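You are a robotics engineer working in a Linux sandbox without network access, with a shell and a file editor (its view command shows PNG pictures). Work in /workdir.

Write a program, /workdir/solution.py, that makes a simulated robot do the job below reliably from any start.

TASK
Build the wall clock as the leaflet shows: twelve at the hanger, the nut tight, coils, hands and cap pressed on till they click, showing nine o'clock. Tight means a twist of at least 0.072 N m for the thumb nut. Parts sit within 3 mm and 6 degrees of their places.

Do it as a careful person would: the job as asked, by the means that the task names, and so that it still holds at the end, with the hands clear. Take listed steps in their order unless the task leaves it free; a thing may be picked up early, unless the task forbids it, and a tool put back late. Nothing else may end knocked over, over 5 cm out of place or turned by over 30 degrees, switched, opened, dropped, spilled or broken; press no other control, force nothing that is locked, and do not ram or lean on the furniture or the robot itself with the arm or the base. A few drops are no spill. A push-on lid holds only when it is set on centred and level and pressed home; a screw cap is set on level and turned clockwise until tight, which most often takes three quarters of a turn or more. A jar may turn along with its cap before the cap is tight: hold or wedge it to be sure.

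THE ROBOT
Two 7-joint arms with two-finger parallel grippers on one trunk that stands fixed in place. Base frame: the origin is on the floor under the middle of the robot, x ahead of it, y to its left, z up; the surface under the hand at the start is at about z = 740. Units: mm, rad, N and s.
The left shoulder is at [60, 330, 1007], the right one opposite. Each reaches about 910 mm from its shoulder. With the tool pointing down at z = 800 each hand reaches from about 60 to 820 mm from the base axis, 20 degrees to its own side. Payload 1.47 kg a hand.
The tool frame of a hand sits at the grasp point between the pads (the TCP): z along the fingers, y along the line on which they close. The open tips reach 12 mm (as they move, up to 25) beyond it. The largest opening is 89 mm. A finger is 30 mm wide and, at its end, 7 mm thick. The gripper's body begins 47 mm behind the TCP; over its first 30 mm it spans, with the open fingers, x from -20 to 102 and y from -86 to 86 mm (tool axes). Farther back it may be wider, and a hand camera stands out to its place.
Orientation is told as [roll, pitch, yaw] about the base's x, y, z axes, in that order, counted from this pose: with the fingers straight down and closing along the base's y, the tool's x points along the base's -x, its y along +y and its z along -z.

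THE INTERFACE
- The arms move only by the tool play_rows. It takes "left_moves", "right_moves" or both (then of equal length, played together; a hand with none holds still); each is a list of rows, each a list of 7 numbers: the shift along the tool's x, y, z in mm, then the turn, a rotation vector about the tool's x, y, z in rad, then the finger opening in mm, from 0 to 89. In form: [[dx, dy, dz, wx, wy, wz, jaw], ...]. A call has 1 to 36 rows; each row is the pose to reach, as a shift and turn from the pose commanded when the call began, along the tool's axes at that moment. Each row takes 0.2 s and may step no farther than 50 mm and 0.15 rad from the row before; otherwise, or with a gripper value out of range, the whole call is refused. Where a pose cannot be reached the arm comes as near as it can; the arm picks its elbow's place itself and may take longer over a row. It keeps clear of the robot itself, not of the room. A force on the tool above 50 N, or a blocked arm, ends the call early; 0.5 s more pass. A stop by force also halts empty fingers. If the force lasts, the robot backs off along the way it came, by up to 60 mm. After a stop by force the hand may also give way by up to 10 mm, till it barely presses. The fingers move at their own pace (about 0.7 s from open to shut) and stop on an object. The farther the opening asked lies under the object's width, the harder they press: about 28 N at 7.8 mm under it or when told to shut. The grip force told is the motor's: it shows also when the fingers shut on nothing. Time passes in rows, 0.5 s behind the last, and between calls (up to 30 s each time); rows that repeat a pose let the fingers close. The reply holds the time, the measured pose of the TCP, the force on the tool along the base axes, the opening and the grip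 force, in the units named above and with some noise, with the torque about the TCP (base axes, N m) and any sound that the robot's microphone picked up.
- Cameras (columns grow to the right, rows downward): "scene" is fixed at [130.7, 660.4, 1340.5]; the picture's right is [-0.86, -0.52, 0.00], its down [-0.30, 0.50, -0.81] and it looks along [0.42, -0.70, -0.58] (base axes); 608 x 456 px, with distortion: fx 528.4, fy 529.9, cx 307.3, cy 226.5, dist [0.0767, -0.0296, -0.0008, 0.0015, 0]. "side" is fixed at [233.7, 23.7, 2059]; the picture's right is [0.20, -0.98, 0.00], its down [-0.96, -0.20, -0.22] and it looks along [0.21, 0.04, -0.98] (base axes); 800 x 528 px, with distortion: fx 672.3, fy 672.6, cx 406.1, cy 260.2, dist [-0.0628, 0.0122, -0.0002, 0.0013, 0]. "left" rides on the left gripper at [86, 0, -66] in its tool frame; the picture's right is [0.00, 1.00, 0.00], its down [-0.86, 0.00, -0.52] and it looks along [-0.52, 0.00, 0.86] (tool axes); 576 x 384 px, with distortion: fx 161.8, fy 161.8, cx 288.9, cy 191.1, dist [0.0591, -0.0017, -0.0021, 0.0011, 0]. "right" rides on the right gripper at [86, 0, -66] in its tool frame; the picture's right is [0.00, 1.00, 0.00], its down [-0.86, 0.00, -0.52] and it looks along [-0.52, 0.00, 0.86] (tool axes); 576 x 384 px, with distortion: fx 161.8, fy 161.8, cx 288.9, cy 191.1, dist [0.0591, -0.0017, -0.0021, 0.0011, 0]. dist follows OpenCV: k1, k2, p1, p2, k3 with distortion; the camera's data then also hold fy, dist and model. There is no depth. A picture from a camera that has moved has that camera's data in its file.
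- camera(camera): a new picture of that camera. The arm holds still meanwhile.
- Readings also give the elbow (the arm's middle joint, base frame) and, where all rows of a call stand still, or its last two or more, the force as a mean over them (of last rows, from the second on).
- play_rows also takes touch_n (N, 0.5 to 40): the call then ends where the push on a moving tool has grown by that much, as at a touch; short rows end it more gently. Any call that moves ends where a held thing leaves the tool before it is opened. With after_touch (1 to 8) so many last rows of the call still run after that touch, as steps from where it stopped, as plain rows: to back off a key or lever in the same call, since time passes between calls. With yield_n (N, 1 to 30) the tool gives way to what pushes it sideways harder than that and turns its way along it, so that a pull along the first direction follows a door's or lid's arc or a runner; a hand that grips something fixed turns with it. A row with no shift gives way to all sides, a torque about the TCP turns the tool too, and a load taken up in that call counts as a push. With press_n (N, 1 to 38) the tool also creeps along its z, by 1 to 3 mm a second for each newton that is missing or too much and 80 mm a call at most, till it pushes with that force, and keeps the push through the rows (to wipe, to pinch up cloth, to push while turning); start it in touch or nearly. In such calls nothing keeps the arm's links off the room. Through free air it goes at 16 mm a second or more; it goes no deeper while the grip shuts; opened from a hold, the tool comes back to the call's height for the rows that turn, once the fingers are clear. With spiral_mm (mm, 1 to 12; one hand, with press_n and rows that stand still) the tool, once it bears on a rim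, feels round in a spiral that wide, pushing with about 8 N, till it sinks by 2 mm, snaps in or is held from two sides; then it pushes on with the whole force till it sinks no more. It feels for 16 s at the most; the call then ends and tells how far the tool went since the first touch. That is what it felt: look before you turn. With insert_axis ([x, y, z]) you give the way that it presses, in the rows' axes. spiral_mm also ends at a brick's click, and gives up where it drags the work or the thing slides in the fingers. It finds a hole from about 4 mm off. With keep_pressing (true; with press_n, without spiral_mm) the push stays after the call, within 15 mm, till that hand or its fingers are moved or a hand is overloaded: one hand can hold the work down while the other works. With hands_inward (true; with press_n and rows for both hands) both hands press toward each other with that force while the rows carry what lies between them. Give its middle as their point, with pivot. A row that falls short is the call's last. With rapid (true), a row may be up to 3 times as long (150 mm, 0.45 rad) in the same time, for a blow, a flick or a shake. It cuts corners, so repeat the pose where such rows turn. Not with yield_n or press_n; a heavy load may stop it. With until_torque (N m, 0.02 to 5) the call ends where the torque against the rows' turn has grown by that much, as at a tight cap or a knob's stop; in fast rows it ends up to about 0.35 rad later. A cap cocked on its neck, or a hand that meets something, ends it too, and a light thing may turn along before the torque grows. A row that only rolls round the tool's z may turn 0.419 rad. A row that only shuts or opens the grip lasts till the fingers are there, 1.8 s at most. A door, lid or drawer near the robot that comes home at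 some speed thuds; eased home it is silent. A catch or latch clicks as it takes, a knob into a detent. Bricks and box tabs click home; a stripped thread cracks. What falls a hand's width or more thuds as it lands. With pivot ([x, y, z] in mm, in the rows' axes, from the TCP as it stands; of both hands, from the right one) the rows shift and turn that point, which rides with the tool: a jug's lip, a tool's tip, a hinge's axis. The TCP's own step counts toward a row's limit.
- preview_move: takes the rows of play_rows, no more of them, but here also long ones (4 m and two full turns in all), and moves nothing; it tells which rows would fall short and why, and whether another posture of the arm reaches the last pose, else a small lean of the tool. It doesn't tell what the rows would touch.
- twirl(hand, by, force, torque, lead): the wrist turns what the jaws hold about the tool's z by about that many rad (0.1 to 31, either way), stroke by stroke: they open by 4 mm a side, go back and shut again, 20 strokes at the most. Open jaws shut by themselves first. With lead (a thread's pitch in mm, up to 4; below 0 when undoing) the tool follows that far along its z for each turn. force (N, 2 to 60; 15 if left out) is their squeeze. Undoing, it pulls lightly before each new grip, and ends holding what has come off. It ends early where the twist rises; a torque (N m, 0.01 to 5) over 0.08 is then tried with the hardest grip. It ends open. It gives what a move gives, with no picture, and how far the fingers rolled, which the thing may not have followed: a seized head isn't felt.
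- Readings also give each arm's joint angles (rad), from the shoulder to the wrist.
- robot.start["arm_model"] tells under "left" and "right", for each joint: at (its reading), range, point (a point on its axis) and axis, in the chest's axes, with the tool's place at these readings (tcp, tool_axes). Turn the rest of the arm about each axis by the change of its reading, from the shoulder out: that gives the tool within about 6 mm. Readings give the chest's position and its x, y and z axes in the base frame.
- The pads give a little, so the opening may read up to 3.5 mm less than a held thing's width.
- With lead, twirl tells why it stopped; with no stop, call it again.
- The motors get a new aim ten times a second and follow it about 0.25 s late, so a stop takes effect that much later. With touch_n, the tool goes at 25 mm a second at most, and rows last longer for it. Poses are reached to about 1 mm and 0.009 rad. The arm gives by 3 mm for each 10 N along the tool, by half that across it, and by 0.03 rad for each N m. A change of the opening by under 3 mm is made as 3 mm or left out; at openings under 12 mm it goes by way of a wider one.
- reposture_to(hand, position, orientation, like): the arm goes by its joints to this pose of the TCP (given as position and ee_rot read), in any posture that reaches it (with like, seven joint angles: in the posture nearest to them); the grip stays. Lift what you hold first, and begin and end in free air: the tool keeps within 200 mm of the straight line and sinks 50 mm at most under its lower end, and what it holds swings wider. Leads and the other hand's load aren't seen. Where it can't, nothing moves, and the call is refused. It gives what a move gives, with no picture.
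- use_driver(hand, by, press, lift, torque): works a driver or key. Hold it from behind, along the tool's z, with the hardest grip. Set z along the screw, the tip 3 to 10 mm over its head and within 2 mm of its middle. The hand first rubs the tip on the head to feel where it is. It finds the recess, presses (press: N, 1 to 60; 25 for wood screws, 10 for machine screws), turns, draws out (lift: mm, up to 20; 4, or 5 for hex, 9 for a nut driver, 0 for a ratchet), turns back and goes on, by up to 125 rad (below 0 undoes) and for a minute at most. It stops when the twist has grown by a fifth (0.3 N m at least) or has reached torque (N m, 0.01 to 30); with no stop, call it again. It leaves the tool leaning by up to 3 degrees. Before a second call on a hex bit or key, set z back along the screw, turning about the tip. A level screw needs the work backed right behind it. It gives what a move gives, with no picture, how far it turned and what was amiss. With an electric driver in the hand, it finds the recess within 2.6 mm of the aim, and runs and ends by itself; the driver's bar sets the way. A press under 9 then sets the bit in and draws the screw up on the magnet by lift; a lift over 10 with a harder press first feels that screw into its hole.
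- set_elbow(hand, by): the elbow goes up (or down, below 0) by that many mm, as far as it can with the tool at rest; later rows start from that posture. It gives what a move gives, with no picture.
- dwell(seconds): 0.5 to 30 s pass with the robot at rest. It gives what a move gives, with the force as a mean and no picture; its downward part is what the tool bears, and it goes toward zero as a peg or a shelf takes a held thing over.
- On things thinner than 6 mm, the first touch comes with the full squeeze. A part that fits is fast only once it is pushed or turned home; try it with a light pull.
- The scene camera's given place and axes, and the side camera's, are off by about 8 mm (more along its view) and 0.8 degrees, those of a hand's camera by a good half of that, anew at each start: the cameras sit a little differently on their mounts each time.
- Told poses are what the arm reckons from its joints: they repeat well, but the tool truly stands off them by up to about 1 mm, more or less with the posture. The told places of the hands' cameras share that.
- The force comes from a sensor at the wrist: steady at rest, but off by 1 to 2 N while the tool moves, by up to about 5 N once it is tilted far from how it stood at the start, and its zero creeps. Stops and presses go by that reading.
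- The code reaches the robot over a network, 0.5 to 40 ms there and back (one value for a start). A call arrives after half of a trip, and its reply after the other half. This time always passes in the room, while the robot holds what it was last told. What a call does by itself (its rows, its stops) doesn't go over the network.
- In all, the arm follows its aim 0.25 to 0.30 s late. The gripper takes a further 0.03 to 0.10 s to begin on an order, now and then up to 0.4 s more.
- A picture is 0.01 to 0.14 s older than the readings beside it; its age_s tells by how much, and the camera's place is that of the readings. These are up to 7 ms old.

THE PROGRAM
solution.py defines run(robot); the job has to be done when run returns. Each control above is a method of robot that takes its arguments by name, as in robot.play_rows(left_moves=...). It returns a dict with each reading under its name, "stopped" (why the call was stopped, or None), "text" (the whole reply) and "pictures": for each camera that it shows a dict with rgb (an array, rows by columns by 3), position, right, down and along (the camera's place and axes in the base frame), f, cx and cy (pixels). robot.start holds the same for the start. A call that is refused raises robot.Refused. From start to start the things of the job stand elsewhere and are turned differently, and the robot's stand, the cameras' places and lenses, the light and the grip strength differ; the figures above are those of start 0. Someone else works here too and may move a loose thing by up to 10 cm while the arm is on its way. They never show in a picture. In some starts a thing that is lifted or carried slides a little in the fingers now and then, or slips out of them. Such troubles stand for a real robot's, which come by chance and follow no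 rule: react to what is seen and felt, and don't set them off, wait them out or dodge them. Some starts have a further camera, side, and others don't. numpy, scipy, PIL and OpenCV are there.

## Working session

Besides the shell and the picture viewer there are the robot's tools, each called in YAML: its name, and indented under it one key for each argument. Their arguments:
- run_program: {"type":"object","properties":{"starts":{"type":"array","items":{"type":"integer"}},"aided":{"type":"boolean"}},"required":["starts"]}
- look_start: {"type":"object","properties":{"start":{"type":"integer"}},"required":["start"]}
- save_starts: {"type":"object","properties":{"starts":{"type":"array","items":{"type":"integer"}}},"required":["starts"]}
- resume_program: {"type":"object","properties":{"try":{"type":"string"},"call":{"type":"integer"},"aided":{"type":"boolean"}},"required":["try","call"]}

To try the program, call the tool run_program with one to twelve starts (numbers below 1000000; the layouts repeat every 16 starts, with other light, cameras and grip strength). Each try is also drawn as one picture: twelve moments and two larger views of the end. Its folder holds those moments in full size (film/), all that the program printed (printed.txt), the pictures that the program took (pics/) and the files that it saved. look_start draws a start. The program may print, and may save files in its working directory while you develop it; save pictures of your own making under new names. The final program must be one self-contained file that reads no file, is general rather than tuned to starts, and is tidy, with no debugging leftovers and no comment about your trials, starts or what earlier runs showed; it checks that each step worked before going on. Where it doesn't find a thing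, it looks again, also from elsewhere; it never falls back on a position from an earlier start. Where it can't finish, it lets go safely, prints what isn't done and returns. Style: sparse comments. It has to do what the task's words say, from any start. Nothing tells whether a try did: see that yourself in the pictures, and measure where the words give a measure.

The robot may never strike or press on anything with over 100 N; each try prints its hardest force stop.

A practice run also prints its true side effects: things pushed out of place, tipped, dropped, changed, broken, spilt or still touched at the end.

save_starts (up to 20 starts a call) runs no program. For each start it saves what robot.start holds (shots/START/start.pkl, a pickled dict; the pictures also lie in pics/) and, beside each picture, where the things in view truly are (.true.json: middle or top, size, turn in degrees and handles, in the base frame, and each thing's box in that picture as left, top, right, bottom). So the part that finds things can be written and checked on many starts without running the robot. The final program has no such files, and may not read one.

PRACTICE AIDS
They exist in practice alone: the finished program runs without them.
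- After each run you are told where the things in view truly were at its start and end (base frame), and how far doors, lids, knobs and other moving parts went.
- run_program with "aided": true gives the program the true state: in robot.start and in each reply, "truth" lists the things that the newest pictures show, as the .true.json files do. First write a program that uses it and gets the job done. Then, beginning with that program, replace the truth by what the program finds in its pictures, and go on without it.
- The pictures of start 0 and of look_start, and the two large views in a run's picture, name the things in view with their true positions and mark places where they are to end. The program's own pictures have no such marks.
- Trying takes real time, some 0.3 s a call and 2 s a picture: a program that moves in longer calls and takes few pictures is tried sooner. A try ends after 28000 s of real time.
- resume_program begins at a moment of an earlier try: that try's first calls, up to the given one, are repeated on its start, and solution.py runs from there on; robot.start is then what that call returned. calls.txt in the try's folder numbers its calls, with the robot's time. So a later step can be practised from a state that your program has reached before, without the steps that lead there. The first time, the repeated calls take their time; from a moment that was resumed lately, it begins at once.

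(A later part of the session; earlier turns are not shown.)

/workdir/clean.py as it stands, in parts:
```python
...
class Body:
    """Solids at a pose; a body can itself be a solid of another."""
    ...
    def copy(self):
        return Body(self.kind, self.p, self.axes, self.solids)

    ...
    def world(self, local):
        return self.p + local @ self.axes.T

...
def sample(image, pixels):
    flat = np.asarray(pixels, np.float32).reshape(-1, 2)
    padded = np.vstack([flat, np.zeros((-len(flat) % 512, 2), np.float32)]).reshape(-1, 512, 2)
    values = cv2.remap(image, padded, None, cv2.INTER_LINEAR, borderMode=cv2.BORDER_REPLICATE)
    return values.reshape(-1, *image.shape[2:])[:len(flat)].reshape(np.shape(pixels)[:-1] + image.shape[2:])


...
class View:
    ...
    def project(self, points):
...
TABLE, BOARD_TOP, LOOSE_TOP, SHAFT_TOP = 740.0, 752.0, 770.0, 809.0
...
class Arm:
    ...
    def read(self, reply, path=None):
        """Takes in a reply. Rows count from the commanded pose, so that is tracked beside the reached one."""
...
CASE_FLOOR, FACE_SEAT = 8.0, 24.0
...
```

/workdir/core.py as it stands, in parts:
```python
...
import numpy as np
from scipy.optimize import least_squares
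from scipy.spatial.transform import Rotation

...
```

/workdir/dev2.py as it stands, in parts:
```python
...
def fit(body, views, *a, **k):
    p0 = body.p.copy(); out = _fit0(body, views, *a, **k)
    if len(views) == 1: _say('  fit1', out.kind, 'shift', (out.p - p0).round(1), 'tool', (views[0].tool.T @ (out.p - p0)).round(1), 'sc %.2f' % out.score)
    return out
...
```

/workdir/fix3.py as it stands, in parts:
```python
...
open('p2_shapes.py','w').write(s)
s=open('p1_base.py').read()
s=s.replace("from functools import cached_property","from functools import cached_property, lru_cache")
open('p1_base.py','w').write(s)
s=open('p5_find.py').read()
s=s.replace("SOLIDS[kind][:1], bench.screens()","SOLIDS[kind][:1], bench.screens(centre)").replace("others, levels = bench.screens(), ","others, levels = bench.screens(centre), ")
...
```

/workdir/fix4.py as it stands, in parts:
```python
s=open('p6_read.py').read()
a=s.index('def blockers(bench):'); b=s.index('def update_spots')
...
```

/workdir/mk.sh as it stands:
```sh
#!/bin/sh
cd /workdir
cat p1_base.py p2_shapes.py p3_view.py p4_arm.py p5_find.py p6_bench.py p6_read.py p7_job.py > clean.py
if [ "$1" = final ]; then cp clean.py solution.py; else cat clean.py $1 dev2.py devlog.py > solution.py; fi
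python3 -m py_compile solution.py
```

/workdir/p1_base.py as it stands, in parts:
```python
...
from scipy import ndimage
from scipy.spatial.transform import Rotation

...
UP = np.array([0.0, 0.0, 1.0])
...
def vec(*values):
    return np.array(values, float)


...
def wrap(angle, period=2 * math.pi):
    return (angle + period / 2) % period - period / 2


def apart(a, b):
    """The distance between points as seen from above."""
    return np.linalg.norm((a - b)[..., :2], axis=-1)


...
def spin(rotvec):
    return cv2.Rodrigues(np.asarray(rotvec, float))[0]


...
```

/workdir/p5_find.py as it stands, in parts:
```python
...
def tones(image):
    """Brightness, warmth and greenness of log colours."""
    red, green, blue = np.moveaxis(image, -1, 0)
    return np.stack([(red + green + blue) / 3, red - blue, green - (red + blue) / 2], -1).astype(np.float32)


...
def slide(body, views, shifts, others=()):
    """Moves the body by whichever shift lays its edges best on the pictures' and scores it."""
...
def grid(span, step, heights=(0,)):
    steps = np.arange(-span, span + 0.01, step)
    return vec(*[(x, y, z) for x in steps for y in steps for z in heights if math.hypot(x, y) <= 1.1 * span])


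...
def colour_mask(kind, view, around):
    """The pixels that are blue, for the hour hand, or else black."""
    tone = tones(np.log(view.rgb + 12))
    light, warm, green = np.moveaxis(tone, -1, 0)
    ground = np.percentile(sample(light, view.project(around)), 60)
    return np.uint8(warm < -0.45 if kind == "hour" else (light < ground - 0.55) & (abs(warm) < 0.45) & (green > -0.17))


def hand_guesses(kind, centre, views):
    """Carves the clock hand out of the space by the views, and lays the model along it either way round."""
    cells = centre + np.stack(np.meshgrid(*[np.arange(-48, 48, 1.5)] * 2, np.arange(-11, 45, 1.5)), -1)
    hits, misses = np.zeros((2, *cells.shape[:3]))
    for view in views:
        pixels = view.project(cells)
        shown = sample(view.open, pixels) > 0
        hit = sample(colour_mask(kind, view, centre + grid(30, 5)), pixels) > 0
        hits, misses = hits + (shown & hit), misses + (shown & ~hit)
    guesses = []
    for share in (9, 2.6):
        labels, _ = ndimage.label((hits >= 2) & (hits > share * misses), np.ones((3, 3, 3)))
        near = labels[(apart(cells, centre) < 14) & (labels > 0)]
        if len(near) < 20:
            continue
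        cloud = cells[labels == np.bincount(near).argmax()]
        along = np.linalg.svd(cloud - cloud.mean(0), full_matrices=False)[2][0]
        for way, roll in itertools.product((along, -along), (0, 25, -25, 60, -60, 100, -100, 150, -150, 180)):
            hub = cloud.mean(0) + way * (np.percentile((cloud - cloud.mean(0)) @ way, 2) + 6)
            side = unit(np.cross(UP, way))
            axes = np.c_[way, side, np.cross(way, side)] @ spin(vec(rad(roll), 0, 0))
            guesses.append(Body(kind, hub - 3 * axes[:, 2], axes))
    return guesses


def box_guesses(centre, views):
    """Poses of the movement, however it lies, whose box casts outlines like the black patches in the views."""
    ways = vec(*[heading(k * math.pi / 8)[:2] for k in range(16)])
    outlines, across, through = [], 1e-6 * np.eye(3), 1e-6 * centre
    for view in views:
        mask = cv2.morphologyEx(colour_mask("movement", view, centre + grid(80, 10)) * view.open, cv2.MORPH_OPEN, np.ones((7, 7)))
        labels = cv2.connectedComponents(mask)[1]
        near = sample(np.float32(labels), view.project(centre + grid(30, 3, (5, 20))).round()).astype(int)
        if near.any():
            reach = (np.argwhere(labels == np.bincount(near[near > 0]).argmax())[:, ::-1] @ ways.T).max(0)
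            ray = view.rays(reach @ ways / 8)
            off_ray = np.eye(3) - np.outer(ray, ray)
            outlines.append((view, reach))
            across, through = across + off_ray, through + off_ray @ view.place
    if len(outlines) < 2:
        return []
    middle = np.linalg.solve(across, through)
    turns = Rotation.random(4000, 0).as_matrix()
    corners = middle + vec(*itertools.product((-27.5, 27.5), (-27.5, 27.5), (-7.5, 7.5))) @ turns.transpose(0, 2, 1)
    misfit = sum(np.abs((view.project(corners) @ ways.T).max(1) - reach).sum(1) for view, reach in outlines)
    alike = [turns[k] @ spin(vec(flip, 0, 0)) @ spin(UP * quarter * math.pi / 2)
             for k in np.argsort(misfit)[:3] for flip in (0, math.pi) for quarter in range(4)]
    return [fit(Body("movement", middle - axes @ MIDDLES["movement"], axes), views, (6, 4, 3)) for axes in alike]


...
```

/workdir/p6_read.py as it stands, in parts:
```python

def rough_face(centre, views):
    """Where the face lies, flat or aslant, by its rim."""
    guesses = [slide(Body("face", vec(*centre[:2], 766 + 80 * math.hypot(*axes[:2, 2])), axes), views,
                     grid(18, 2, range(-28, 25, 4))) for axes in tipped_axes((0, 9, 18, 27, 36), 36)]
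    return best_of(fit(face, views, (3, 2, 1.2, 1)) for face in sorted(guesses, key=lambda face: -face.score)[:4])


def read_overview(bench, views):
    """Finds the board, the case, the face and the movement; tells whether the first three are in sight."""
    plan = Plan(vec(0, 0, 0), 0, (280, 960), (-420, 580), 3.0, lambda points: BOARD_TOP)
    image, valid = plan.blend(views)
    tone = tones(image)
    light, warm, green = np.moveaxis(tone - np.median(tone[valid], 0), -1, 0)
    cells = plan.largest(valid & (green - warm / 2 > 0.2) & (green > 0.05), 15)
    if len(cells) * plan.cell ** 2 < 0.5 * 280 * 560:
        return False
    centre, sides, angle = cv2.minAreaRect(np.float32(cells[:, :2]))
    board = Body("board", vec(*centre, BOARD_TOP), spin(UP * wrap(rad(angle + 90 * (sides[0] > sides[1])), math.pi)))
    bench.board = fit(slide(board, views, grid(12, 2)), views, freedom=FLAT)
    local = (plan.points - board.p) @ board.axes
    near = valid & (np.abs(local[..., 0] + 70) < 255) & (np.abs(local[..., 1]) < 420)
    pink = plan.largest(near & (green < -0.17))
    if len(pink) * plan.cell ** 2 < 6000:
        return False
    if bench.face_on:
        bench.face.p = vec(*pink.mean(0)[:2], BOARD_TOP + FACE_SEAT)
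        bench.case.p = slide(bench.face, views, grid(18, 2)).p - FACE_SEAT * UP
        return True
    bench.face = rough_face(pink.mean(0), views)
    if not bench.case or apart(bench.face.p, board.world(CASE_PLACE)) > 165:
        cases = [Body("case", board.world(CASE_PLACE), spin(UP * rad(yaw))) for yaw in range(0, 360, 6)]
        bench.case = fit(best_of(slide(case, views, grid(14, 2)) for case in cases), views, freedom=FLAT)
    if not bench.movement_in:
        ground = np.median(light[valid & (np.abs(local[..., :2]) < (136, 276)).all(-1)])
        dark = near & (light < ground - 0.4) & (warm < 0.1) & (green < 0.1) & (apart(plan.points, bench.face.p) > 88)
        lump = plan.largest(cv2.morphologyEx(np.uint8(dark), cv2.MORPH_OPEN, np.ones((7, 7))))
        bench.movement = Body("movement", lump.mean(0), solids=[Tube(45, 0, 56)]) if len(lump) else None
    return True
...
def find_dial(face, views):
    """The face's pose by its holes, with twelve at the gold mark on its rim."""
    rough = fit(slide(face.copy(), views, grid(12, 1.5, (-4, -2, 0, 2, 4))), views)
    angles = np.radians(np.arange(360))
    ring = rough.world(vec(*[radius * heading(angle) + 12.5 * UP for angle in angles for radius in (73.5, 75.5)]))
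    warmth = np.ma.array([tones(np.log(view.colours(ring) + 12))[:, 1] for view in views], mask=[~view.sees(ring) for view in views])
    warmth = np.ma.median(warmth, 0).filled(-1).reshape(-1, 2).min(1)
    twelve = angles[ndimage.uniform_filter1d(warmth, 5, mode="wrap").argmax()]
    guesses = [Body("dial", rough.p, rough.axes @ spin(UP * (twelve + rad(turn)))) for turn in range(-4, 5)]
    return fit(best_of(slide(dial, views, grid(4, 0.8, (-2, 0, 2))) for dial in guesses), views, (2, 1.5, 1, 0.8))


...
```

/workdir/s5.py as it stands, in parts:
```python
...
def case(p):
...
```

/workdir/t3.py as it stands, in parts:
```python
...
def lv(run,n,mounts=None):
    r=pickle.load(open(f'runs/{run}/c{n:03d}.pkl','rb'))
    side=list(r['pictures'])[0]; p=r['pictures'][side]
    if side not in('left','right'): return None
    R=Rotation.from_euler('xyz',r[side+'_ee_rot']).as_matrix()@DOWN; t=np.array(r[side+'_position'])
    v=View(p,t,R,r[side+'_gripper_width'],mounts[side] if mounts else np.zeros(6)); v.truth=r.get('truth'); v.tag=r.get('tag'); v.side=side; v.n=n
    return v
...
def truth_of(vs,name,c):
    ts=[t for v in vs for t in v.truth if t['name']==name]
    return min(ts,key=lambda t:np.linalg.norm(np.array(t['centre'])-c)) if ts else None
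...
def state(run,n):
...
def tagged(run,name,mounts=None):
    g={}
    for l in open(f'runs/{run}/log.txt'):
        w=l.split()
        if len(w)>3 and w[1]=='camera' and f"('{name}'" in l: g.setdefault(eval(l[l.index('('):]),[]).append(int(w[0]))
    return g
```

run_program:
  starts: [0,1,2]
  aided: true

```text
start 0: the program ran to its end; ended at 159 s after 77 calls; force stops 0; side effects: none; picture: runs/018_start0/film.png
truly, at the start (base frame, mm): clock movement middle [706.0, -112.0, 776.0], turned 91.0 degrees; pink clock face middle [593.0, 285.0, 768.0], turned -140.0 degrees; hour coil middle [438.0, 20.0, 748.0], turned -64.0 degrees; hour coil middle [426.0, -100.0, 747.0], turned -155.0 degrees; hour coil middle [543.0, -35.0, 760.0], turned -90.0 degrees; hour coil middle [543.0, -95.0, 760.0], turned -90.0 degrees; thumb nut middle [519.0, -138.0, 756.0], turned 101.0 degrees; hour hand middle [610.0, -72.0, 755.0], turned -98.0 degrees; minute hand middle [638.0, -193.0, 755.0], turned -141.0 degrees; pearl cap middle [361.0, -47.0, 746.0], turned -148.0 degrees; clock case middle [571.0, 90.0, 769.0], turned -90.0 degrees; green work board middle [593.0, 90.0, 757.0], turned -90.0 degrees
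truly, at the end (base frame, mm): clock movement middle [706.0, -112.0, 776.0], turned 91.0 degrees; pink clock face middle [593.0, 285.0, 768.0], turned -140.0 degrees; hour coil middle [438.0, 20.0, 748.0], turned -64.0 degrees; hour coil middle [426.0, -100.0, 747.0], turned -155.0 degrees; hour coil middle [543.0, -35.0, 760.0], turned -90.0 degrees; hour coil middle [543.0, -95.0, 760.0], turned -90.0 degrees; thumb nut middle [519.0, -138.0, 756.0], turned 101.0 degrees; hour hand middle [610.0, -72.0, 755.0], turned -98.0 degrees; minute hand middle [638.0, -193.0, 755.0], turned -141.0 degrees; pearl cap middle [361.0, -47.0, 746.0], turned -148.0 degrees; clock leaflet middle [881.0, 82.0, 873.0], turned -89.0 degrees; green work board middle [593.0, 90.0, 757.0], turned -90.0 degrees; clock case middle [571.0, 90.0, 769.0], turned -90.0 degrees
#77 Traceback (most recent call last):
  File "solution.py", line 1727, in run
    try: _run0(robot)
         ~~~~~^^^^^^^
  File "solution.py", line 1643, in run
    job.attempt(*steps[0][1:])
    ~~~~~~~~~~~^^^^^^^^^^^^^^^
  File "solution.py", line 1617, in attempt
    if step(*arguments):
       ~~~~^^^^^^^^^^^^
  File "solution.py", line 1674, in g
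    try: out = f(*a, **k)
               ~^^^^^^^^^
  File "solution.py", line 1489, in fit_movement
    self.fetch("movement", [goal])
    ~~~~~~~~~~^^^^^^^^^^^^^^^^^^^^
  File "solution.py", line 1448, in fetch
    arm, grasp = plan_ferry(self.bench, (self.left, self.right), body)
                 ~~~~~~~~~~^^^^^^^^^^^^^^^^^^^^^^^^^^^^^^^^^^^^^^^^^^^
  File "solution.py", line 1677, in g
    text = show(out, *a, **k)
  File "solution.py", line 1700, in <lambda>
    _spy(_g, 'plan_ferry', lambda o, *a: '%s %s' % (o[0] and o[0].side, _grasp(o[1])), False)
                                                                        ~~~~~~^^^^^^
  File "solution.py", line 1682, in _grasp
    def _grasp(g): return 'None' if not g else 'az %.0f lean %.0f x_up %.2f pt %s jaw %.0f' % (math.degrees(bearing(g.axes[:, 0])), math.degrees(math.acos(-g.axes[2, 2] * .99999)), g.axes[2, 0], g.point.round(1), g.jaw)
                                                                                                                                                                                                   ^^^^^^^
AttributeError: 'Grasp' object has no attribute 'point'

start 1: the program ran to its end; ended at 981 s after 477 calls; force stops 0; side effects: none; picture: runs/018_start1/film.png
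truly, at the start (base frame, mm): clock movement middle [664.0, -41.0, 776.0], turned -80.0 degrees; pink clock face middle [593.0, 335.0, 768.0], turned -140.0 degrees; hour coil middle [431.0, 25.0, 748.0], turned 21.0 degrees; hour coil middle [407.0, -21.0, 748.0], turned -117.0 degrees; hour coil middle [535.0, 25.0, 760.0], turned -141.0 degrees; hour coil middle [543.0, -45.0, 760.0], turned -90.0 degrees; thumb nut middle [504.0, -164.0, 744.0], turned -23.0 degrees; hour hand middle [587.0, -19.0, 755.0], turned 127.0 degrees; minute hand middle [674.0, -149.0, 751.0], turned -51.0 degrees; pearl cap middle [455.0, -81.0, 758.0], turned 63.0 degrees; clock case middle [571.0, 140.0, 769.0], turned -90.0 degrees; green work board middle [593.0, 140.0, 757.0], turned -90.0 degrees
truly, at the end (base frame, mm): clock movement middle [664.0, -41.0, 776.0], turned -80.0 degrees; pink clock face middle [593.0, 335.0, 768.0], turned -140.0 degrees; hour coil middle [431.0, 25.0, 748.0], turned 21.0 degrees; hour coil middle [407.0, -21.0, 748.0], turned -117.0 degrees; hour coil middle [535.0, 25.0, 760.0], turned -141.0 degrees; hour coil middle [543.0, -45.0, 760.0], turned -90.0 degrees; thumb nut middle [504.0, -164.0, 744.0], turned -23.0 degrees; hour hand middle [587.0, -19.0, 755.0], turned 127.0 degrees; minute hand middle [674.0, -149.0, 751.0], turned -51.0 degrees; pearl cap middle [455.0, -81.0, 758.0], turned 63.0 degrees; clock case middle [571.0, 140.0, 769.0], turned -90.0 degrees
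#34 Once more, as the face isn't where it was seen
#68 Once more, as the face isn't where it was seen
#102 Once more, as the face isn't where it was seen
#136 Once more, as the face isn't where it was seen
#170 Once more, as the face isn't where it was seen
#204 Once more, as the face isn't where it was seen
#238 Once more, as the face isn't where it was seen
#272 Once more, as the face isn't where it was seen
#306 Once more, as the face isn't where it was seen
#340 Once more, as the face isn't where it was seen
#374 Once more, as the face isn't where it was seen
#408 Once more, as the face isn't where it was seen
#442 Once more, as the face isn't where it was seen
#476 Once more, as the face isn't where it was seen
#476 Stopped, as it went wrong too often. Not done: finding the parts, movement, face, coil, coil, coil, coil, nut, hour hand, minute hand, cap

start 2: the program ran to its end; ended at 623 s after 321 calls; force stops 0; side effects: none; picture: runs/018_start2/film.png
truly, at the start (base frame, mm): clock movement middle [707.0, -38.0, 776.0], turned 69.0 degrees; pink clock face middle [593.0, 285.0, 768.0], turned -140.0 degrees; hour coil middle [488.0, -35.0, 760.0], turned -90.0 degrees; hour coil middle [458.0, -90.0, 760.0], turned 149.0 degrees; hour coil middle [543.0, -35.0, 760.0], turned -90.0 degrees; hour coil middle [543.0, -95.0, 760.0], turned -90.0 degrees; thumb nut middle [543.0, -155.0, 756.0], turned -90.0 degrees; hour hand middle [669.0, -134.0, 755.0], turned 19.0 degrees; minute hand middle [587.0, -193.0, 754.0], turned -15.0 degrees; pearl cap middle [441.0, -169.0, 746.0], turned 109.0 degrees; clock case middle [571.0, 90.0, 769.0], turned -90.0 degrees; green work board middle [593.0, 90.0, 757.0], turned -90.0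 degrees
truly, at the end (base frame, mm): clock movement middle [707.0, -38.0, 776.0], turned 69.0 degrees; pink clock face middle [593.0, 285.0, 768.0], turned -140.0 degrees; hour coil middle [488.0, -35.0, 760.0], turned -90.0 degrees; hour coil middle [458.0, -90.0, 760.0], turned 149.0 degrees; hour coil middle [543.0, -35.0, 760.0], turned -90.0 degrees; hour coil middle [543.0, -95.0, 760.0], turned -90.0 degrees; thumb nut middle [543.0, -155.0, 756.0], turned -90.0 degrees; hour hand middle [669.0, -134.0, 755.0], turned 19.0 degrees; minute hand middle [587.0, -193.0, 754.0], turned -15.0 degrees; pearl cap middle [441.0, -169.0, 746.0], turned 109.0 degrees; green work board middle [593.0, 90.0, 757.0], turned -90.0 degrees; clock case middle [571.0, 90.0, 769.0], turned -90.0 degrees; clock leaflet middle [867.0, 98.0, 873.0], turned -92.0 degrees
#36 Once more, as the face isn't where it was seen
#72 Once more, as the face isn't where it was seen
#108 Once more, as the face isn't where it was seen
#144 Once more, as the face isn't where it was seen
#180 Once more, as the face isn't where it was seen
#216 Once more, as the face isn't where it was seen
#252 Once more, as the face isn't where it was seen
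#321 Traceback (most recent call last):
  File "solution.py", line 1727, in run
    try: _run0(robot)
         ~~~~~^^^^^^^
  File "solution.py", line 1643, in run
    job.attempt(*steps[0][1:])
    ~~~~~~~~~~~^^^^^^^^^^^^^^^
  File "solution.py", line 1617, in attempt
    if step(*arguments):
       ~~~~^^^^^^^^^^^^
  File "solution.py", line 1674, in g
    try: out = f(*a, **k)
               ~^^^^^^^^^
  File "solution.py", line 1489, in fit_movement
    self.fetch("movement", [goal])
    ~~~~~~~~~~^^^^^^^^^^^^^^^^^^^^
  File "solution.py", line 1448, in fetch
    arm, grasp = plan_ferry(self.bench, (self.left, self.right), body)
                 ~~~~~~~~~~^^^^^^^^^^^^^^^^^^^^^^^^^^^^^^^^^^^^^^^^^^^
  File "solution.py", line 1677, in g
    text = show(out, *a, **k)
  File "solution.py", line 1700, in <lambda>
    _spy(_g, 'plan_ferry', lambda o, *a: '%s %s' % (o[0] and o[0].side, _grasp(o[1])), False)
                                                                        ~~~~~~^^^^^^
  File "solution.py", line 1682, in _grasp
    def _grasp(g): return 'None' if not g else 'az %.0f lean %.0f x_up %.2f pt %s jaw %.0f' % (math.degrees(bearing(g.axes[:, 0])), math.degrees(math.acos(-g.axes[2, 2] * .99999)), g.axes[2, 0], g.point.round(1), g.jaw)
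                                                                                                                                                                                                   ^^^^^^^
AttributeError: 'Grasp' object has no attribute 'point'
```

```bash
cd /workdir && sed -i 's/g.point.round(1), g.jaw/g.held.world(grip_of(g.body)[1]).round(1), g.jaw/' dev2.py && head -12 runs/018_start1/out.txt | cut -c1-420; head -12 runs/018_start0/out.txt | cut -c1-420
```

```text
  #6 t13 overview board p[595.7 147.2 752. ] yaw -0.3 tilt 0 sc 0.29 | err [2.7 7.2 0. ] T0 / case p[559.8 142.  752. ] yaw -0.4 tilt 0 sc 0.38 | err [1.8 1.9 0. ] T0 / face p[597.5 340.6 753.3] yaw -0.0 tilt 7 sc 0.35 | err [ 5.3  5.6 -8.3] T0 dyaw 50.0 / movement p[667.2 -42.3 752. ] yaw 0.0 tilt 0 sc 0.00 | err [-4.8 -1.3  0.3] T0 dyaw -10.0 [2.0s]
  #34 t72 overview board p[591.7 140.9 752. ] yaw 0.2 tilt 0 sc 0.43 | err [-1.3  0.9  0. ] T0 / case p[557.6 140.7 752. ] yaw 0.0 tilt 0 sc 0.59 | err [-0.4  0.7  0. ] T0 / face p[594.4 340.4 758.4] yaw -0.0 tilt 8 sc 0.36 | err [ 2.3  5.4 -3.3] T0 dyaw 50.0 / movement p[664. -46. 752.] yaw 0.0 tilt 0 sc 0.00 | err [-8.  -5.   0.3] T0 dyaw -10.0 [1.9s]
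Once more, as the face isn't where it was seen
  #34 t72 recover done [0.0s]
  #40 t83 overview board p[592.3 141.  752. ] yaw 0.1 tilt 0 sc 0.40 | err [-0.7  1.   0. ] T0 / case p[558.  140.7 752. ] yaw 0.0 tilt 0 sc 0.58 | err [0.  0.7 0. ] T0 / face p[593.3 341.  753.3] yaw 0.0 tilt 8 sc 0.38 | err [-0.6  5.9 -8.4] T0 dyaw 50.0 / movement p[667.3 -45.2 752. ] yaw 0.0 tilt 0 sc 0.00 | err [-4.7 -4.2  0.3] T0 dyaw -10.0 [1.8s]
  #68 t140 overview board p[591.6 140.9 752. ] yaw 0.1 tilt 0 sc 0.41 | err [-1.4  0.9  0. ] T0 / case p[557.7 140.7 752. ] yaw -0.0 tilt 0 sc 0.59 | err [-0.3  0.7  0. ] T0 / face p[592.3 340.6 756.2] yaw -0.0 tilt 2 sc 0.37 | err [-0.9  5.6 -5.4] T0 dyaw 50.0 / movement p[665.9 -44.5 752. ] yaw 0.0 tilt 0 sc 0.00 | err [-6.1 -3.5  0.3] T0 dyaw -10.0 [2.0s]
Once more, as the face isn't where it was seen
  #68 t140 recover done [0.0s]
  #74 t152 overview board p[591.7 140.8 752. ] yaw 0.1 tilt 0 sc 0.39 | err [-1.3  0.8  0. ] T0 / case p[557.7 140.8 752. ] yaw 0.1 tilt 0 sc 0.58 | err [-0.3  0.8  0. ] T0 / face p[590.7 340.6 758.1] yaw 0.0 tilt 6 sc 0.37 | err [-2.9  5.5 -3.5] T0 dyaw 50.0 / movement p[666.1 -44.3 752. ] yaw 0.0 tilt 0 sc 0.00 | err [-5.9 -3.3  0.3] T0 dyaw -10.0 [2.0s]
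  #102 t209 overview board p[592.6 140.8 752. ] yaw -0.0 tilt 0 sc 0.40 | err [-0.4  0.8  0. ] T0 / case p[558.  140.9 752. ] yaw -0.0 tilt 0 sc 0.58 | err [0.  0.9 0. ] T0 / face p[592.9 341.  753.6] yaw 0.0 tilt 8 sc 0.38 | err [-0.9  6.  -8.1] T0 dyaw 50.0 / movement p[666.5 -45.  752. ] yaw 0.0 tilt 0 sc 0.00 | err [-5.5 -4.   0.3] T0 dyaw -10.0 [2.2s]
Once more, as the face isn't where it was seen
  #102 t209 recover done [0.0s]
  #6 t13 overview board p[595.4  86.5 752. ] yaw 0.2 tilt 0 sc 0.33 | err [ 2.4 -3.5  0. ] T0 / case p[556.9  92.  752. ] yaw 0.6 tilt 0 sc 0.24 | err [-1.1  2.1  0. ] T0 / face p[592.9 284.8 771.1] yaw -0.0 tilt 2 sc 0.46 | err [-0.2 -0.4  9.5] T0 dyaw 50.0 / movement p[ 712.6 -115.8  752. ] yaw 0.0 tilt 0 sc 0.00 | err [-1.4 -3.8  0.3] T0 dyaw 179.0 [2.1s]
  #30 t60 confirm dial 0.64 [0.0s]
  #30 t60 sight_face face p[592.9 285.2 761.9] yaw -50.0 tilt 0 sc 0.42 | err [-0.1  0.2  0.3] T0 dyaw 0.0 [0.4s]
  #50 t95 survey cap(362,-49,740|0.7) coil(430,-103,740|1.8) coil(440,16,740|1.3) nut(519,-137,752|0.4) coil(543,-96,752|1.5) coil(543,-36,752|1.3) hour(608,-83,752|0.6) minute(626,-180,752|1.1) minute(646,-198,740|1.9) cap(733,-175,740|1.4) [2.6s]
  #50 t95 prepare mounts [-5.2  -0.2   7.38 -0.45  0.12  0.22] [ 2.71  0.8   3.51  0.45  0.1  -0.19] [7.4s]
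  #59 t119 confirm case 0.47 [0.0s]
  #59 t119 sight_case case p[558.   90.3 752. ] yaw -0.0 tilt 0 sc 0.47 | err [-0.   0.3  0. ] T0 [0.5s]
  #71 t146 locate movement p[ 697.9 -112.   752. ] yaw -178.7 tilt 0 sc 0.44 | err [-0.1  0.2  0.3] T0 dyaw 0.3 [1.6s]
  #77 t159 locate movement p[ 698.1 -111.9  752. ] yaw -179.1 tilt 0 sc 0.47 | err [0.1 0.3 0.3] T0 dyaw -0.1 [2.6s]
  #77 t159 examine movement at [ 703. -113.  760.] -> movement p[ 698.1 -111.9  752. ] yaw -179.1 tilt 0 sc 0.47 | err [0.1 0.3 0.3] T0 dyaw -0.1 [4.6s]
  #77 t159 plan_fitting None [0.1s]
Traceback (most recent call last):
```

```bash
cd /workdir && cat > fix6.py <<'EOF'
s=open('p6_read.py').read()
a=s.index('def rough_face'); b=s.index('def read_overview')
s=s[:a]+'''def rough_face(centre, views):
    """Where the face lies, flat or aslant, by the outline of its pink plate within the rim."""
    eyes, rays = np.zeros((2, 0, 3))
    for view in views:
        green = cv2.GaussianBlur(tones(np.log(view.rgb + 12))[..., 2], (0, 0), 0.8)
        disc = centre + grid(70, 7)
        pink = np.percentile(sample(green, view.project(disc)), 20)
        patch = patch_at(np.uint8(green < pink + 0.14), view, disc)
        for contour in cv2.findContours(np.uint8(patch), cv2.RETR_EXTERNAL, cv2.CHAIN_APPROX_NONE)[0]:
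            pixels = contour[sample(cv2.erode(view.open, np.ones((9, 9))), contour[:, 0]) > 0, 0]
            if len(pixels) and pink < -0.1:
                eyes, rays = np.vstack([eyes, [view.place] * len(pixels)]), np.vstack([rays, view.rays(pixels)])

    def misses(pose):
        axes = spin(vec(*pose[3:], 0) / 70)
        starts, ways = (eyes - pose[:3]) @ axes, rays @ axes
        return np.max([apart(starts + ways * (z - starts[:, 2:]) / ways[:, 2:], 0) for z in (4, 12)], 0) - 72

    pose = vec(*centre, 0, 0)
    for scale in (8, 3, 1) if len(rays) else ():
        pose = least_squares(misses, pose, loss="cauchy", f_scale=scale).x
    return Body("face", pose[:3], spin(vec(*pose[3:], 0) / 70))


'''+s[b:]
s=s.replace('''    if bench.face_on:
        bench.face.p = vec(*pink.mean(0)[:2], BOARD_TOP + FACE_SEAT)
        bench.case.p = slide(bench.face, views, grid(18, 2)).p - FACE_SEAT * UP
        return True
    bench.face = rough_face(pink.mean(0), views)
''','''    face = rough_face(pink.mean(0) + 15 * UP, views)
    if bench.face_on:
        bench.face.p[:2] = bench.case.p[:2] = face.p[:2]
        return True
    bench.face = face
''')
s=s.replace("rough = fit(slide(face.copy(), views, grid(12, 1.5, (-4, -2, 0, 2, 4))), views)","rough = rough_face(face.p, views)")
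open('p6_read.py','w').write(s)
s=open('p5_find.py').read()
s=s.replace('''def hand_guesses(''','''def patch_at(mask, view, points):
    """The connected patch of the mask on which most of the points fall."""
    labels = cv2.connectedComponents(mask * view.open)[1]
    hit = sample(np.float32(labels), view.project(points).round()).astype(int)
    return labels == (np.bincount(hit[hit > 0]).argmax() if hit.any() else -1)


def hand_guesses(''')
a=s.index('        mask = cv2.morphologyEx(colour_mask("movement"'); b=s.index("            ray = view.rays(reach")
s=s[:a]+'''        mask = cv2.morphologyEx(colour_mask("movement", view, centre + grid(80, 10)), cv2.MORPH_OPEN, np.ones((7, 7)))
        patch = patch_at(mask, view, centre + grid(30, 3, (5, 20)))
        if patch.any():
            reach = (np.argwhere(patch)[:, ::-1] @ ways.T).max(0)
'''+s[b:]
open('p5_find.py','w').write(s)
s=open('p1_base.py').read()
s=s.replace("from scipy.spatial","from scipy.optimize import least_squares\nfrom scipy.spatial")
open('p1_base.py','w').write(s)
EOF
python3 fix6.py; cat > s21.py <<'EOF'
exec(open('/workdir/t3.py').read())
for run in sys.argv[1:]:
  for tag in ('overview','sight_face'):
    for key,ns in list(tagged(run,tag).items())[:int(os.environ.get('N',2))]:
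        b,m=state(run,ns[-1]); vs=[lv(run,n,m) for n in ns]; t=truth_of(vs,'pink clock face',vs[0].tcp); c=np.array(t['centre'],float)
        t0=time.time(); f=rough_face(c+vec(6,-8,0),vs); t1=time.time()-t0
        s='%s %s %d rough err %s tilt %.1f (%d) %.1fs'%(run,tag,ns[-1],(f.world(6.4*UP)-c).round(1),57.3*f.tilt,t['tilt'],t1)
        if tag=='sight_face':
            d=find_dial(f,vs); s+=' dial err %s tilt %.1f dyaw %.1f sc %.2f'%((d.world(6.4*UP)-c).round(1),57.3*d.tilt,wrap(57.3*d.yaw-t['yaw']-90,360),d.score)
        print(s)
EOF
python3 s21.py 018_start0 018_start1 018_start2 015_start10 016_start4 016_start7
```

```text
018_start0 overview 6 rough err [-0.8 -0.1 12.3] tilt 1.8 (0) 0.0s
018_start0 sight_face 30 rough err [0.8 2.3 2.2] tilt 1.0 (0) 0.1s dial err [-0.1  0.2  0.3] tilt 0.1 dyaw 0.0 sc 0.65
018_start1 overview 6 rough err [ 2.3  1.  -2.8] tilt 1.8 (0) 0.0s
018_start1 overview 34 rough err [-0.5  0.2  1.1] tilt 2.1 (0) 0.0s
018_start1 sight_face 30 rough err [-1.6  0.9  2.4] tilt 0.9 (0) 0.0s dial err [0.2 1.  0.6] tilt 0.0 dyaw 0.0 sc 0.76
018_start1 sight_face 64 rough err [1.6 2.6 2.6] tilt 0.6 (0) 0.0s dial err [0.3 1.1 0.8] tilt 0.1 dyaw 0.1 sc 0.71
018_start2 overview 6 rough err [-3.   3.2 -2.9] tilt 1.8 (0) 0.0s
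018_start2 overview 36 rough err [ 0.7 -0.5  1.7] tilt 1.7 (0) 0.0s
018_start2 sight_face 30 rough err [0.4 2.  1.7] tilt 1.0 (0) 0.0s dial err [-0.1 -0.1  0.3] tilt 0.1 dyaw -0.2 sc 0.64
018_start2 sight_face 66 rough err [0.5 2.3 2.1] tilt 0.8 (0) 0.0s dial err [0.2 0.1 0.6] tilt 0.1 dyaw -0.1 sc 0.73
015_start10 overview 6 rough err [0.3 0.1 2. ] tilt 1.9 (0) 0.0s
015_start10 overview 77 rough err [ 0.2 -0.   1.9] tilt 2.0 (0) 0.0s
015_start10 sight_face 30 rough err [-2.1 -0.5  1.7] tilt 0.8 (0) 0.1s dial err [-0.2  0.4  0.1] tilt 0.1 dyaw -0.0 sc 0.75
015_start10 sight_face 142 rough err [-2.  -0.1  2. ] tilt 0.9 (0) 0.1s dial err [-0.1  0.4  0.3] tilt 0.1 dyaw 0.0 sc 0.78
016_start4 overview 6 rough err [ 0.4 -0.4  2. ] tilt 1.8 (0) 0.0s
016_start4 sight_face 30 rough err [-2.  -0.4  2.3] tilt 0.9 (0) 0.0s dial err [-0.2  0.3  0.3] tilt 0.0 dyaw -0.0 sc 0.77
016_start4 sight_face 122 rough err [-0.   2.5  2.1] tilt 1.1 (0) 0.0s dial err [-0.1  0.2  0.1] tilt 0.1 dyaw -0.1 sc 0.75
016_start7 overview 6 rough err [-0.3  0.3  0.3] tilt 1.6 (0) 0.0s
016_start7 sight_face 30 rough err [-2.1 -0.6  2. ] tilt 0.8 (0) 0.1s dial err [-0.3  0.3  0.3] tilt 0.0 dyaw 0.1 sc 0.73
016_start7 sight_face 125 rough err [-2.2 -0.1  2.2] tilt 0.7 (0) 0.1s dial err [-0.3  0.4  0.6] tilt 0.1 dyaw 0.1 sc 0.69
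```

```bash
cd /workdir && for r in 73 74; do sed -i "s/for z in (4, 12)\], 0) - [0-9.]*/for z in (4, 12)], 0) - $r/" p6_read.py; echo r=$r; N=1 python3 s21.py 018_start1 018_start2 015_start10 016_start7 | cut -c1-75; done
```

```text
r=73
018_start1 overview 6 rough err [ 2.2  2.2 -4. ] tilt 1.0 (0) 0.0s
018_start1 sight_face 30 rough err [-0.3  1.5  1.7] tilt 0.2 (0) 0.0s dial 
018_start2 overview 6 rough err [-2.9  3.7 -3.5] tilt 1.2 (0) 0.0s
018_start2 sight_face 30 rough err [0.2 0.6 1.2] tilt 0.4 (0) 0.0s dial err
015_start10 overview 6 rough err [0.5 1.1 0.8] tilt 1.0 (0) 0.0s
015_start10 sight_face 30 rough err [-0.1  1.1  1.2] tilt 0.4 (0) 0.0s dial
016_start7 overview 6 rough err [-0.1  1.3 -1. ] tilt 0.7 (0) 0.0s
016_start7 sight_face 30 rough err [-0.4  1.2  1.5] tilt 0.4 (0) 0.0s dial 
r=74
018_start1 overview 6 rough err [ 2.   3.4 -5.3] tilt 0.4 (0) 0.0s
018_start1 sight_face 30 rough err [0.2 1.1 1.2] tilt 0.1 (0) 0.0s dial err
018_start2 overview 6 rough err [-2.9  4.5 -4.6] tilt 1.5 (0) 0.0s
018_start2 sight_face 30 rough err [-0.1 -0.1  0.7] tilt 0.0 (0) 0.0s dial 
015_start10 overview 6 rough err [ 0.8  2.  -0.4] tilt 0.4 (0) 0.0s
015_start10 sight_face 30 rough err [-0.2  0.4  0.6] tilt 0.1 (0) 0.0s dial
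016_start7 overview 6 rough err [ 0.3  2.3 -2.2] tilt 0.4 (0) 0.0s
016_start7 sight_face 30 rough err [-0.4  0.4  0.9] tilt 0.1 (0) 0.0s dial 
```

```bash
cd /workdir && ./mk.sh
```

```text
(no output)
```

run_program:
  starts: [0,1,2]
  aided: true

```text
start 0: the program ran to its end; ended at 2904 s after 1192 calls; force stops 0; side effects: none; picture: runs/019_start0/film.png
truly, at the start (base frame, mm): clock movement middle [706.0, -112.0, 776.0], turned 91.0 degrees; pink clock face middle [593.0, 285.0, 768.0], turned -140.0 degrees; hour coil middle [438.0, 20.0, 748.0], turned -64.0 degrees; hour coil middle [426.0, -100.0, 747.0], turned -155.0 degrees; hour coil middle [543.0, -35.0, 760.0], turned -90.0 degrees; hour coil middle [543.0, -95.0, 760.0], turned -90.0 degrees; thumb nut middle [519.0, -138.0, 756.0], turned 101.0 degrees; hour hand middle [610.0, -72.0, 755.0], turned -98.0 degrees; minute hand middle [638.0, -193.0, 755.0], turned -141.0 degrees; pearl cap middle [361.0, -47.0, 746.0], turned -148.0 degrees; clock case middle [571.0, 90.0, 769.0], turned -90.0 degrees; green work board middle [593.0, 90.0, 757.0], turned -90.0 degrees
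truly, at the end (base frame, mm): clock movement middle [549.0, 93.0, 785.0], turned -91.0 degrees; pink clock face middle [557.0, 92.0, 782.0], turned -91.0 degrees; hour coil middle [559.0, 152.0, 788.0], turned 21.0 degrees; hour coil middle [557.0, 32.0, 788.0], turned -96.0 degrees; hour coil middle [618.0, 90.0, 788.0], turned -69.0 degrees; hour coil middle [498.0, 93.0, 790.0], turned -127.0 degrees; thumb nut middle [557.0, 92.0, 784.0], turned 63.0 degrees; hour hand middle [558.0, 105.0, 793.0], turned -93.0 degrees; minute hand middle [577.0, 92.0, 801.0], turned -92.0 degrees; pearl cap middle [557.0, 92.0, 810.0], turned -138.0 degrees
#343 Once more, as the coil lies awkwardly in the fingers
#887 Once more, as the fingers can't get at the cap
#1189 Stopped, as no cap was found. Not done: cap

start 1: the program ran to its end; ended at 1329 s after 539 calls; force stops 0; side effects: none; picture: runs/019_start1/film.png
truly, at the start (base frame, mm): clock movement middle [664.0, -41.0, 776.0], turned -80.0 degrees; pink clock face middle [593.0, 335.0, 768.0], turned -140.0 degrees; hour coil middle [431.0, 25.0, 748.0], turned 21.0 degrees; hour coil middle [407.0, -21.0, 748.0], turned -117.0 degrees; hour coil middle [535.0, 25.0, 760.0], turned -141.0 degrees; hour coil middle [543.0, -45.0, 760.0], turned -90.0 degrees; thumb nut middle [504.0, -164.0, 744.0], turned -23.0 degrees; hour hand middle [587.0, -19.0, 755.0], turned 127.0 degrees; minute hand middle [674.0, -149.0, 751.0], turned -51.0 degrees; pearl cap middle [455.0, -81.0, 758.0], turned 63.0 degrees; clock case middle [571.0, 140.0, 769.0], turned -90.0 degrees; green work board middle [593.0, 140.0, 757.0], turned -90.0 degrees
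truly, at the end (base frame, mm): clock movement middle [547.0, 140.0, 785.0], turned -90.0 degrees; pink clock face middle [555.0, 141.0, 782.0], turned -90.0 degrees; hour coil middle [496.0, 140.0, 788.0], turned -150.0 degrees; hour coil middle [556.0, 80.0, 788.0], turned -157.0 degrees; hour coil middle [616.0, 140.0, 788.0], turned -116.0 degrees; hour coil middle [556.0, 200.0, 788.0], turned 42.0 degrees; thumb nut middle [555.0, 140.0, 784.0], turned 79.0 degrees; hour hand middle [555.0, 153.0, 793.0], turned -90.0 degrees; minute hand middle [575.0, 141.0, 801.0], turned -89.0 degrees; pearl cap middle [555.0, 140.0, 810.0], turned 88.0 degrees; clock case middle [569.0, 140.0, 769.0], turned -90.0 degrees
#85 Once more, as the movement slipped in the fingers
#336 Once more, as the nut slides over the thread, so it is upside down
#536 The clock is built.

start 2: the program ran to its end; ended at 2509 s after 978 calls; force stops 0; side effects: none; picture: runs/019_start2/film.png
truly, at the start (base frame, mm): clock movement middle [707.0, -38.0, 776.0], turned 69.0 degrees; pink clock face middle [593.0, 285.0, 768.0], turned -140.0 degrees; hour coil middle [488.0, -35.0, 760.0], turned -90.0 degrees; hour coil middle [458.0, -90.0, 760.0], turned 149.0 degrees; hour coil middle [543.0, -35.0, 760.0], turned -90.0 degrees; hour coil middle [543.0, -95.0, 760.0], turned -90.0 degrees; thumb nut middle [543.0, -155.0, 756.0], turned -90.0 degrees; hour hand middle [669.0, -134.0, 755.0], turned 19.0 degrees; minute hand middle [587.0, -193.0, 754.0], turned -15.0 degrees; pearl cap middle [441.0, -169.0, 746.0], turned 109.0 degrees; clock case middle [571.0, 90.0, 769.0], turned -90.0 degrees; green work board middle [593.0, 90.0, 757.0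], turned -90.0 degrees
truly, at the end (base frame, mm): clock movement middle [549.0, 91.0, 785.0], turned -90.0 degrees; pink clock face middle [557.0, 91.0, 782.0], turned -90.0 degrees; hour coil middle [558.0, 150.0, 788.0], turned 41.0 degrees; hour coil middle [618.0, 90.0, 788.0], turned -155.0 degrees; hour coil middle [498.0, 91.0, 788.0], turned 103.0 degrees; hour coil middle [557.0, 30.0, 788.0], turned -69.0 degrees; thumb nut middle [557.0, 91.0, 784.0], turned -83.0 degrees; hour hand middle [557.0, 104.0, 793.0], turned -91.0 degrees; minute hand middle [577.0, 91.0, 801.0], turned -91.0 degrees; pearl cap middle [557.0, 91.0, 810.0], turned -64.0 degrees
#164 Once more, as the coil has slid in the fingers
#432 Once more, as the coil won't lie upright
#458 Once more, as the coil lies awkwardly in the fingers
#875 Once more, as the grip missed the cap
#977 The clock is built.
```

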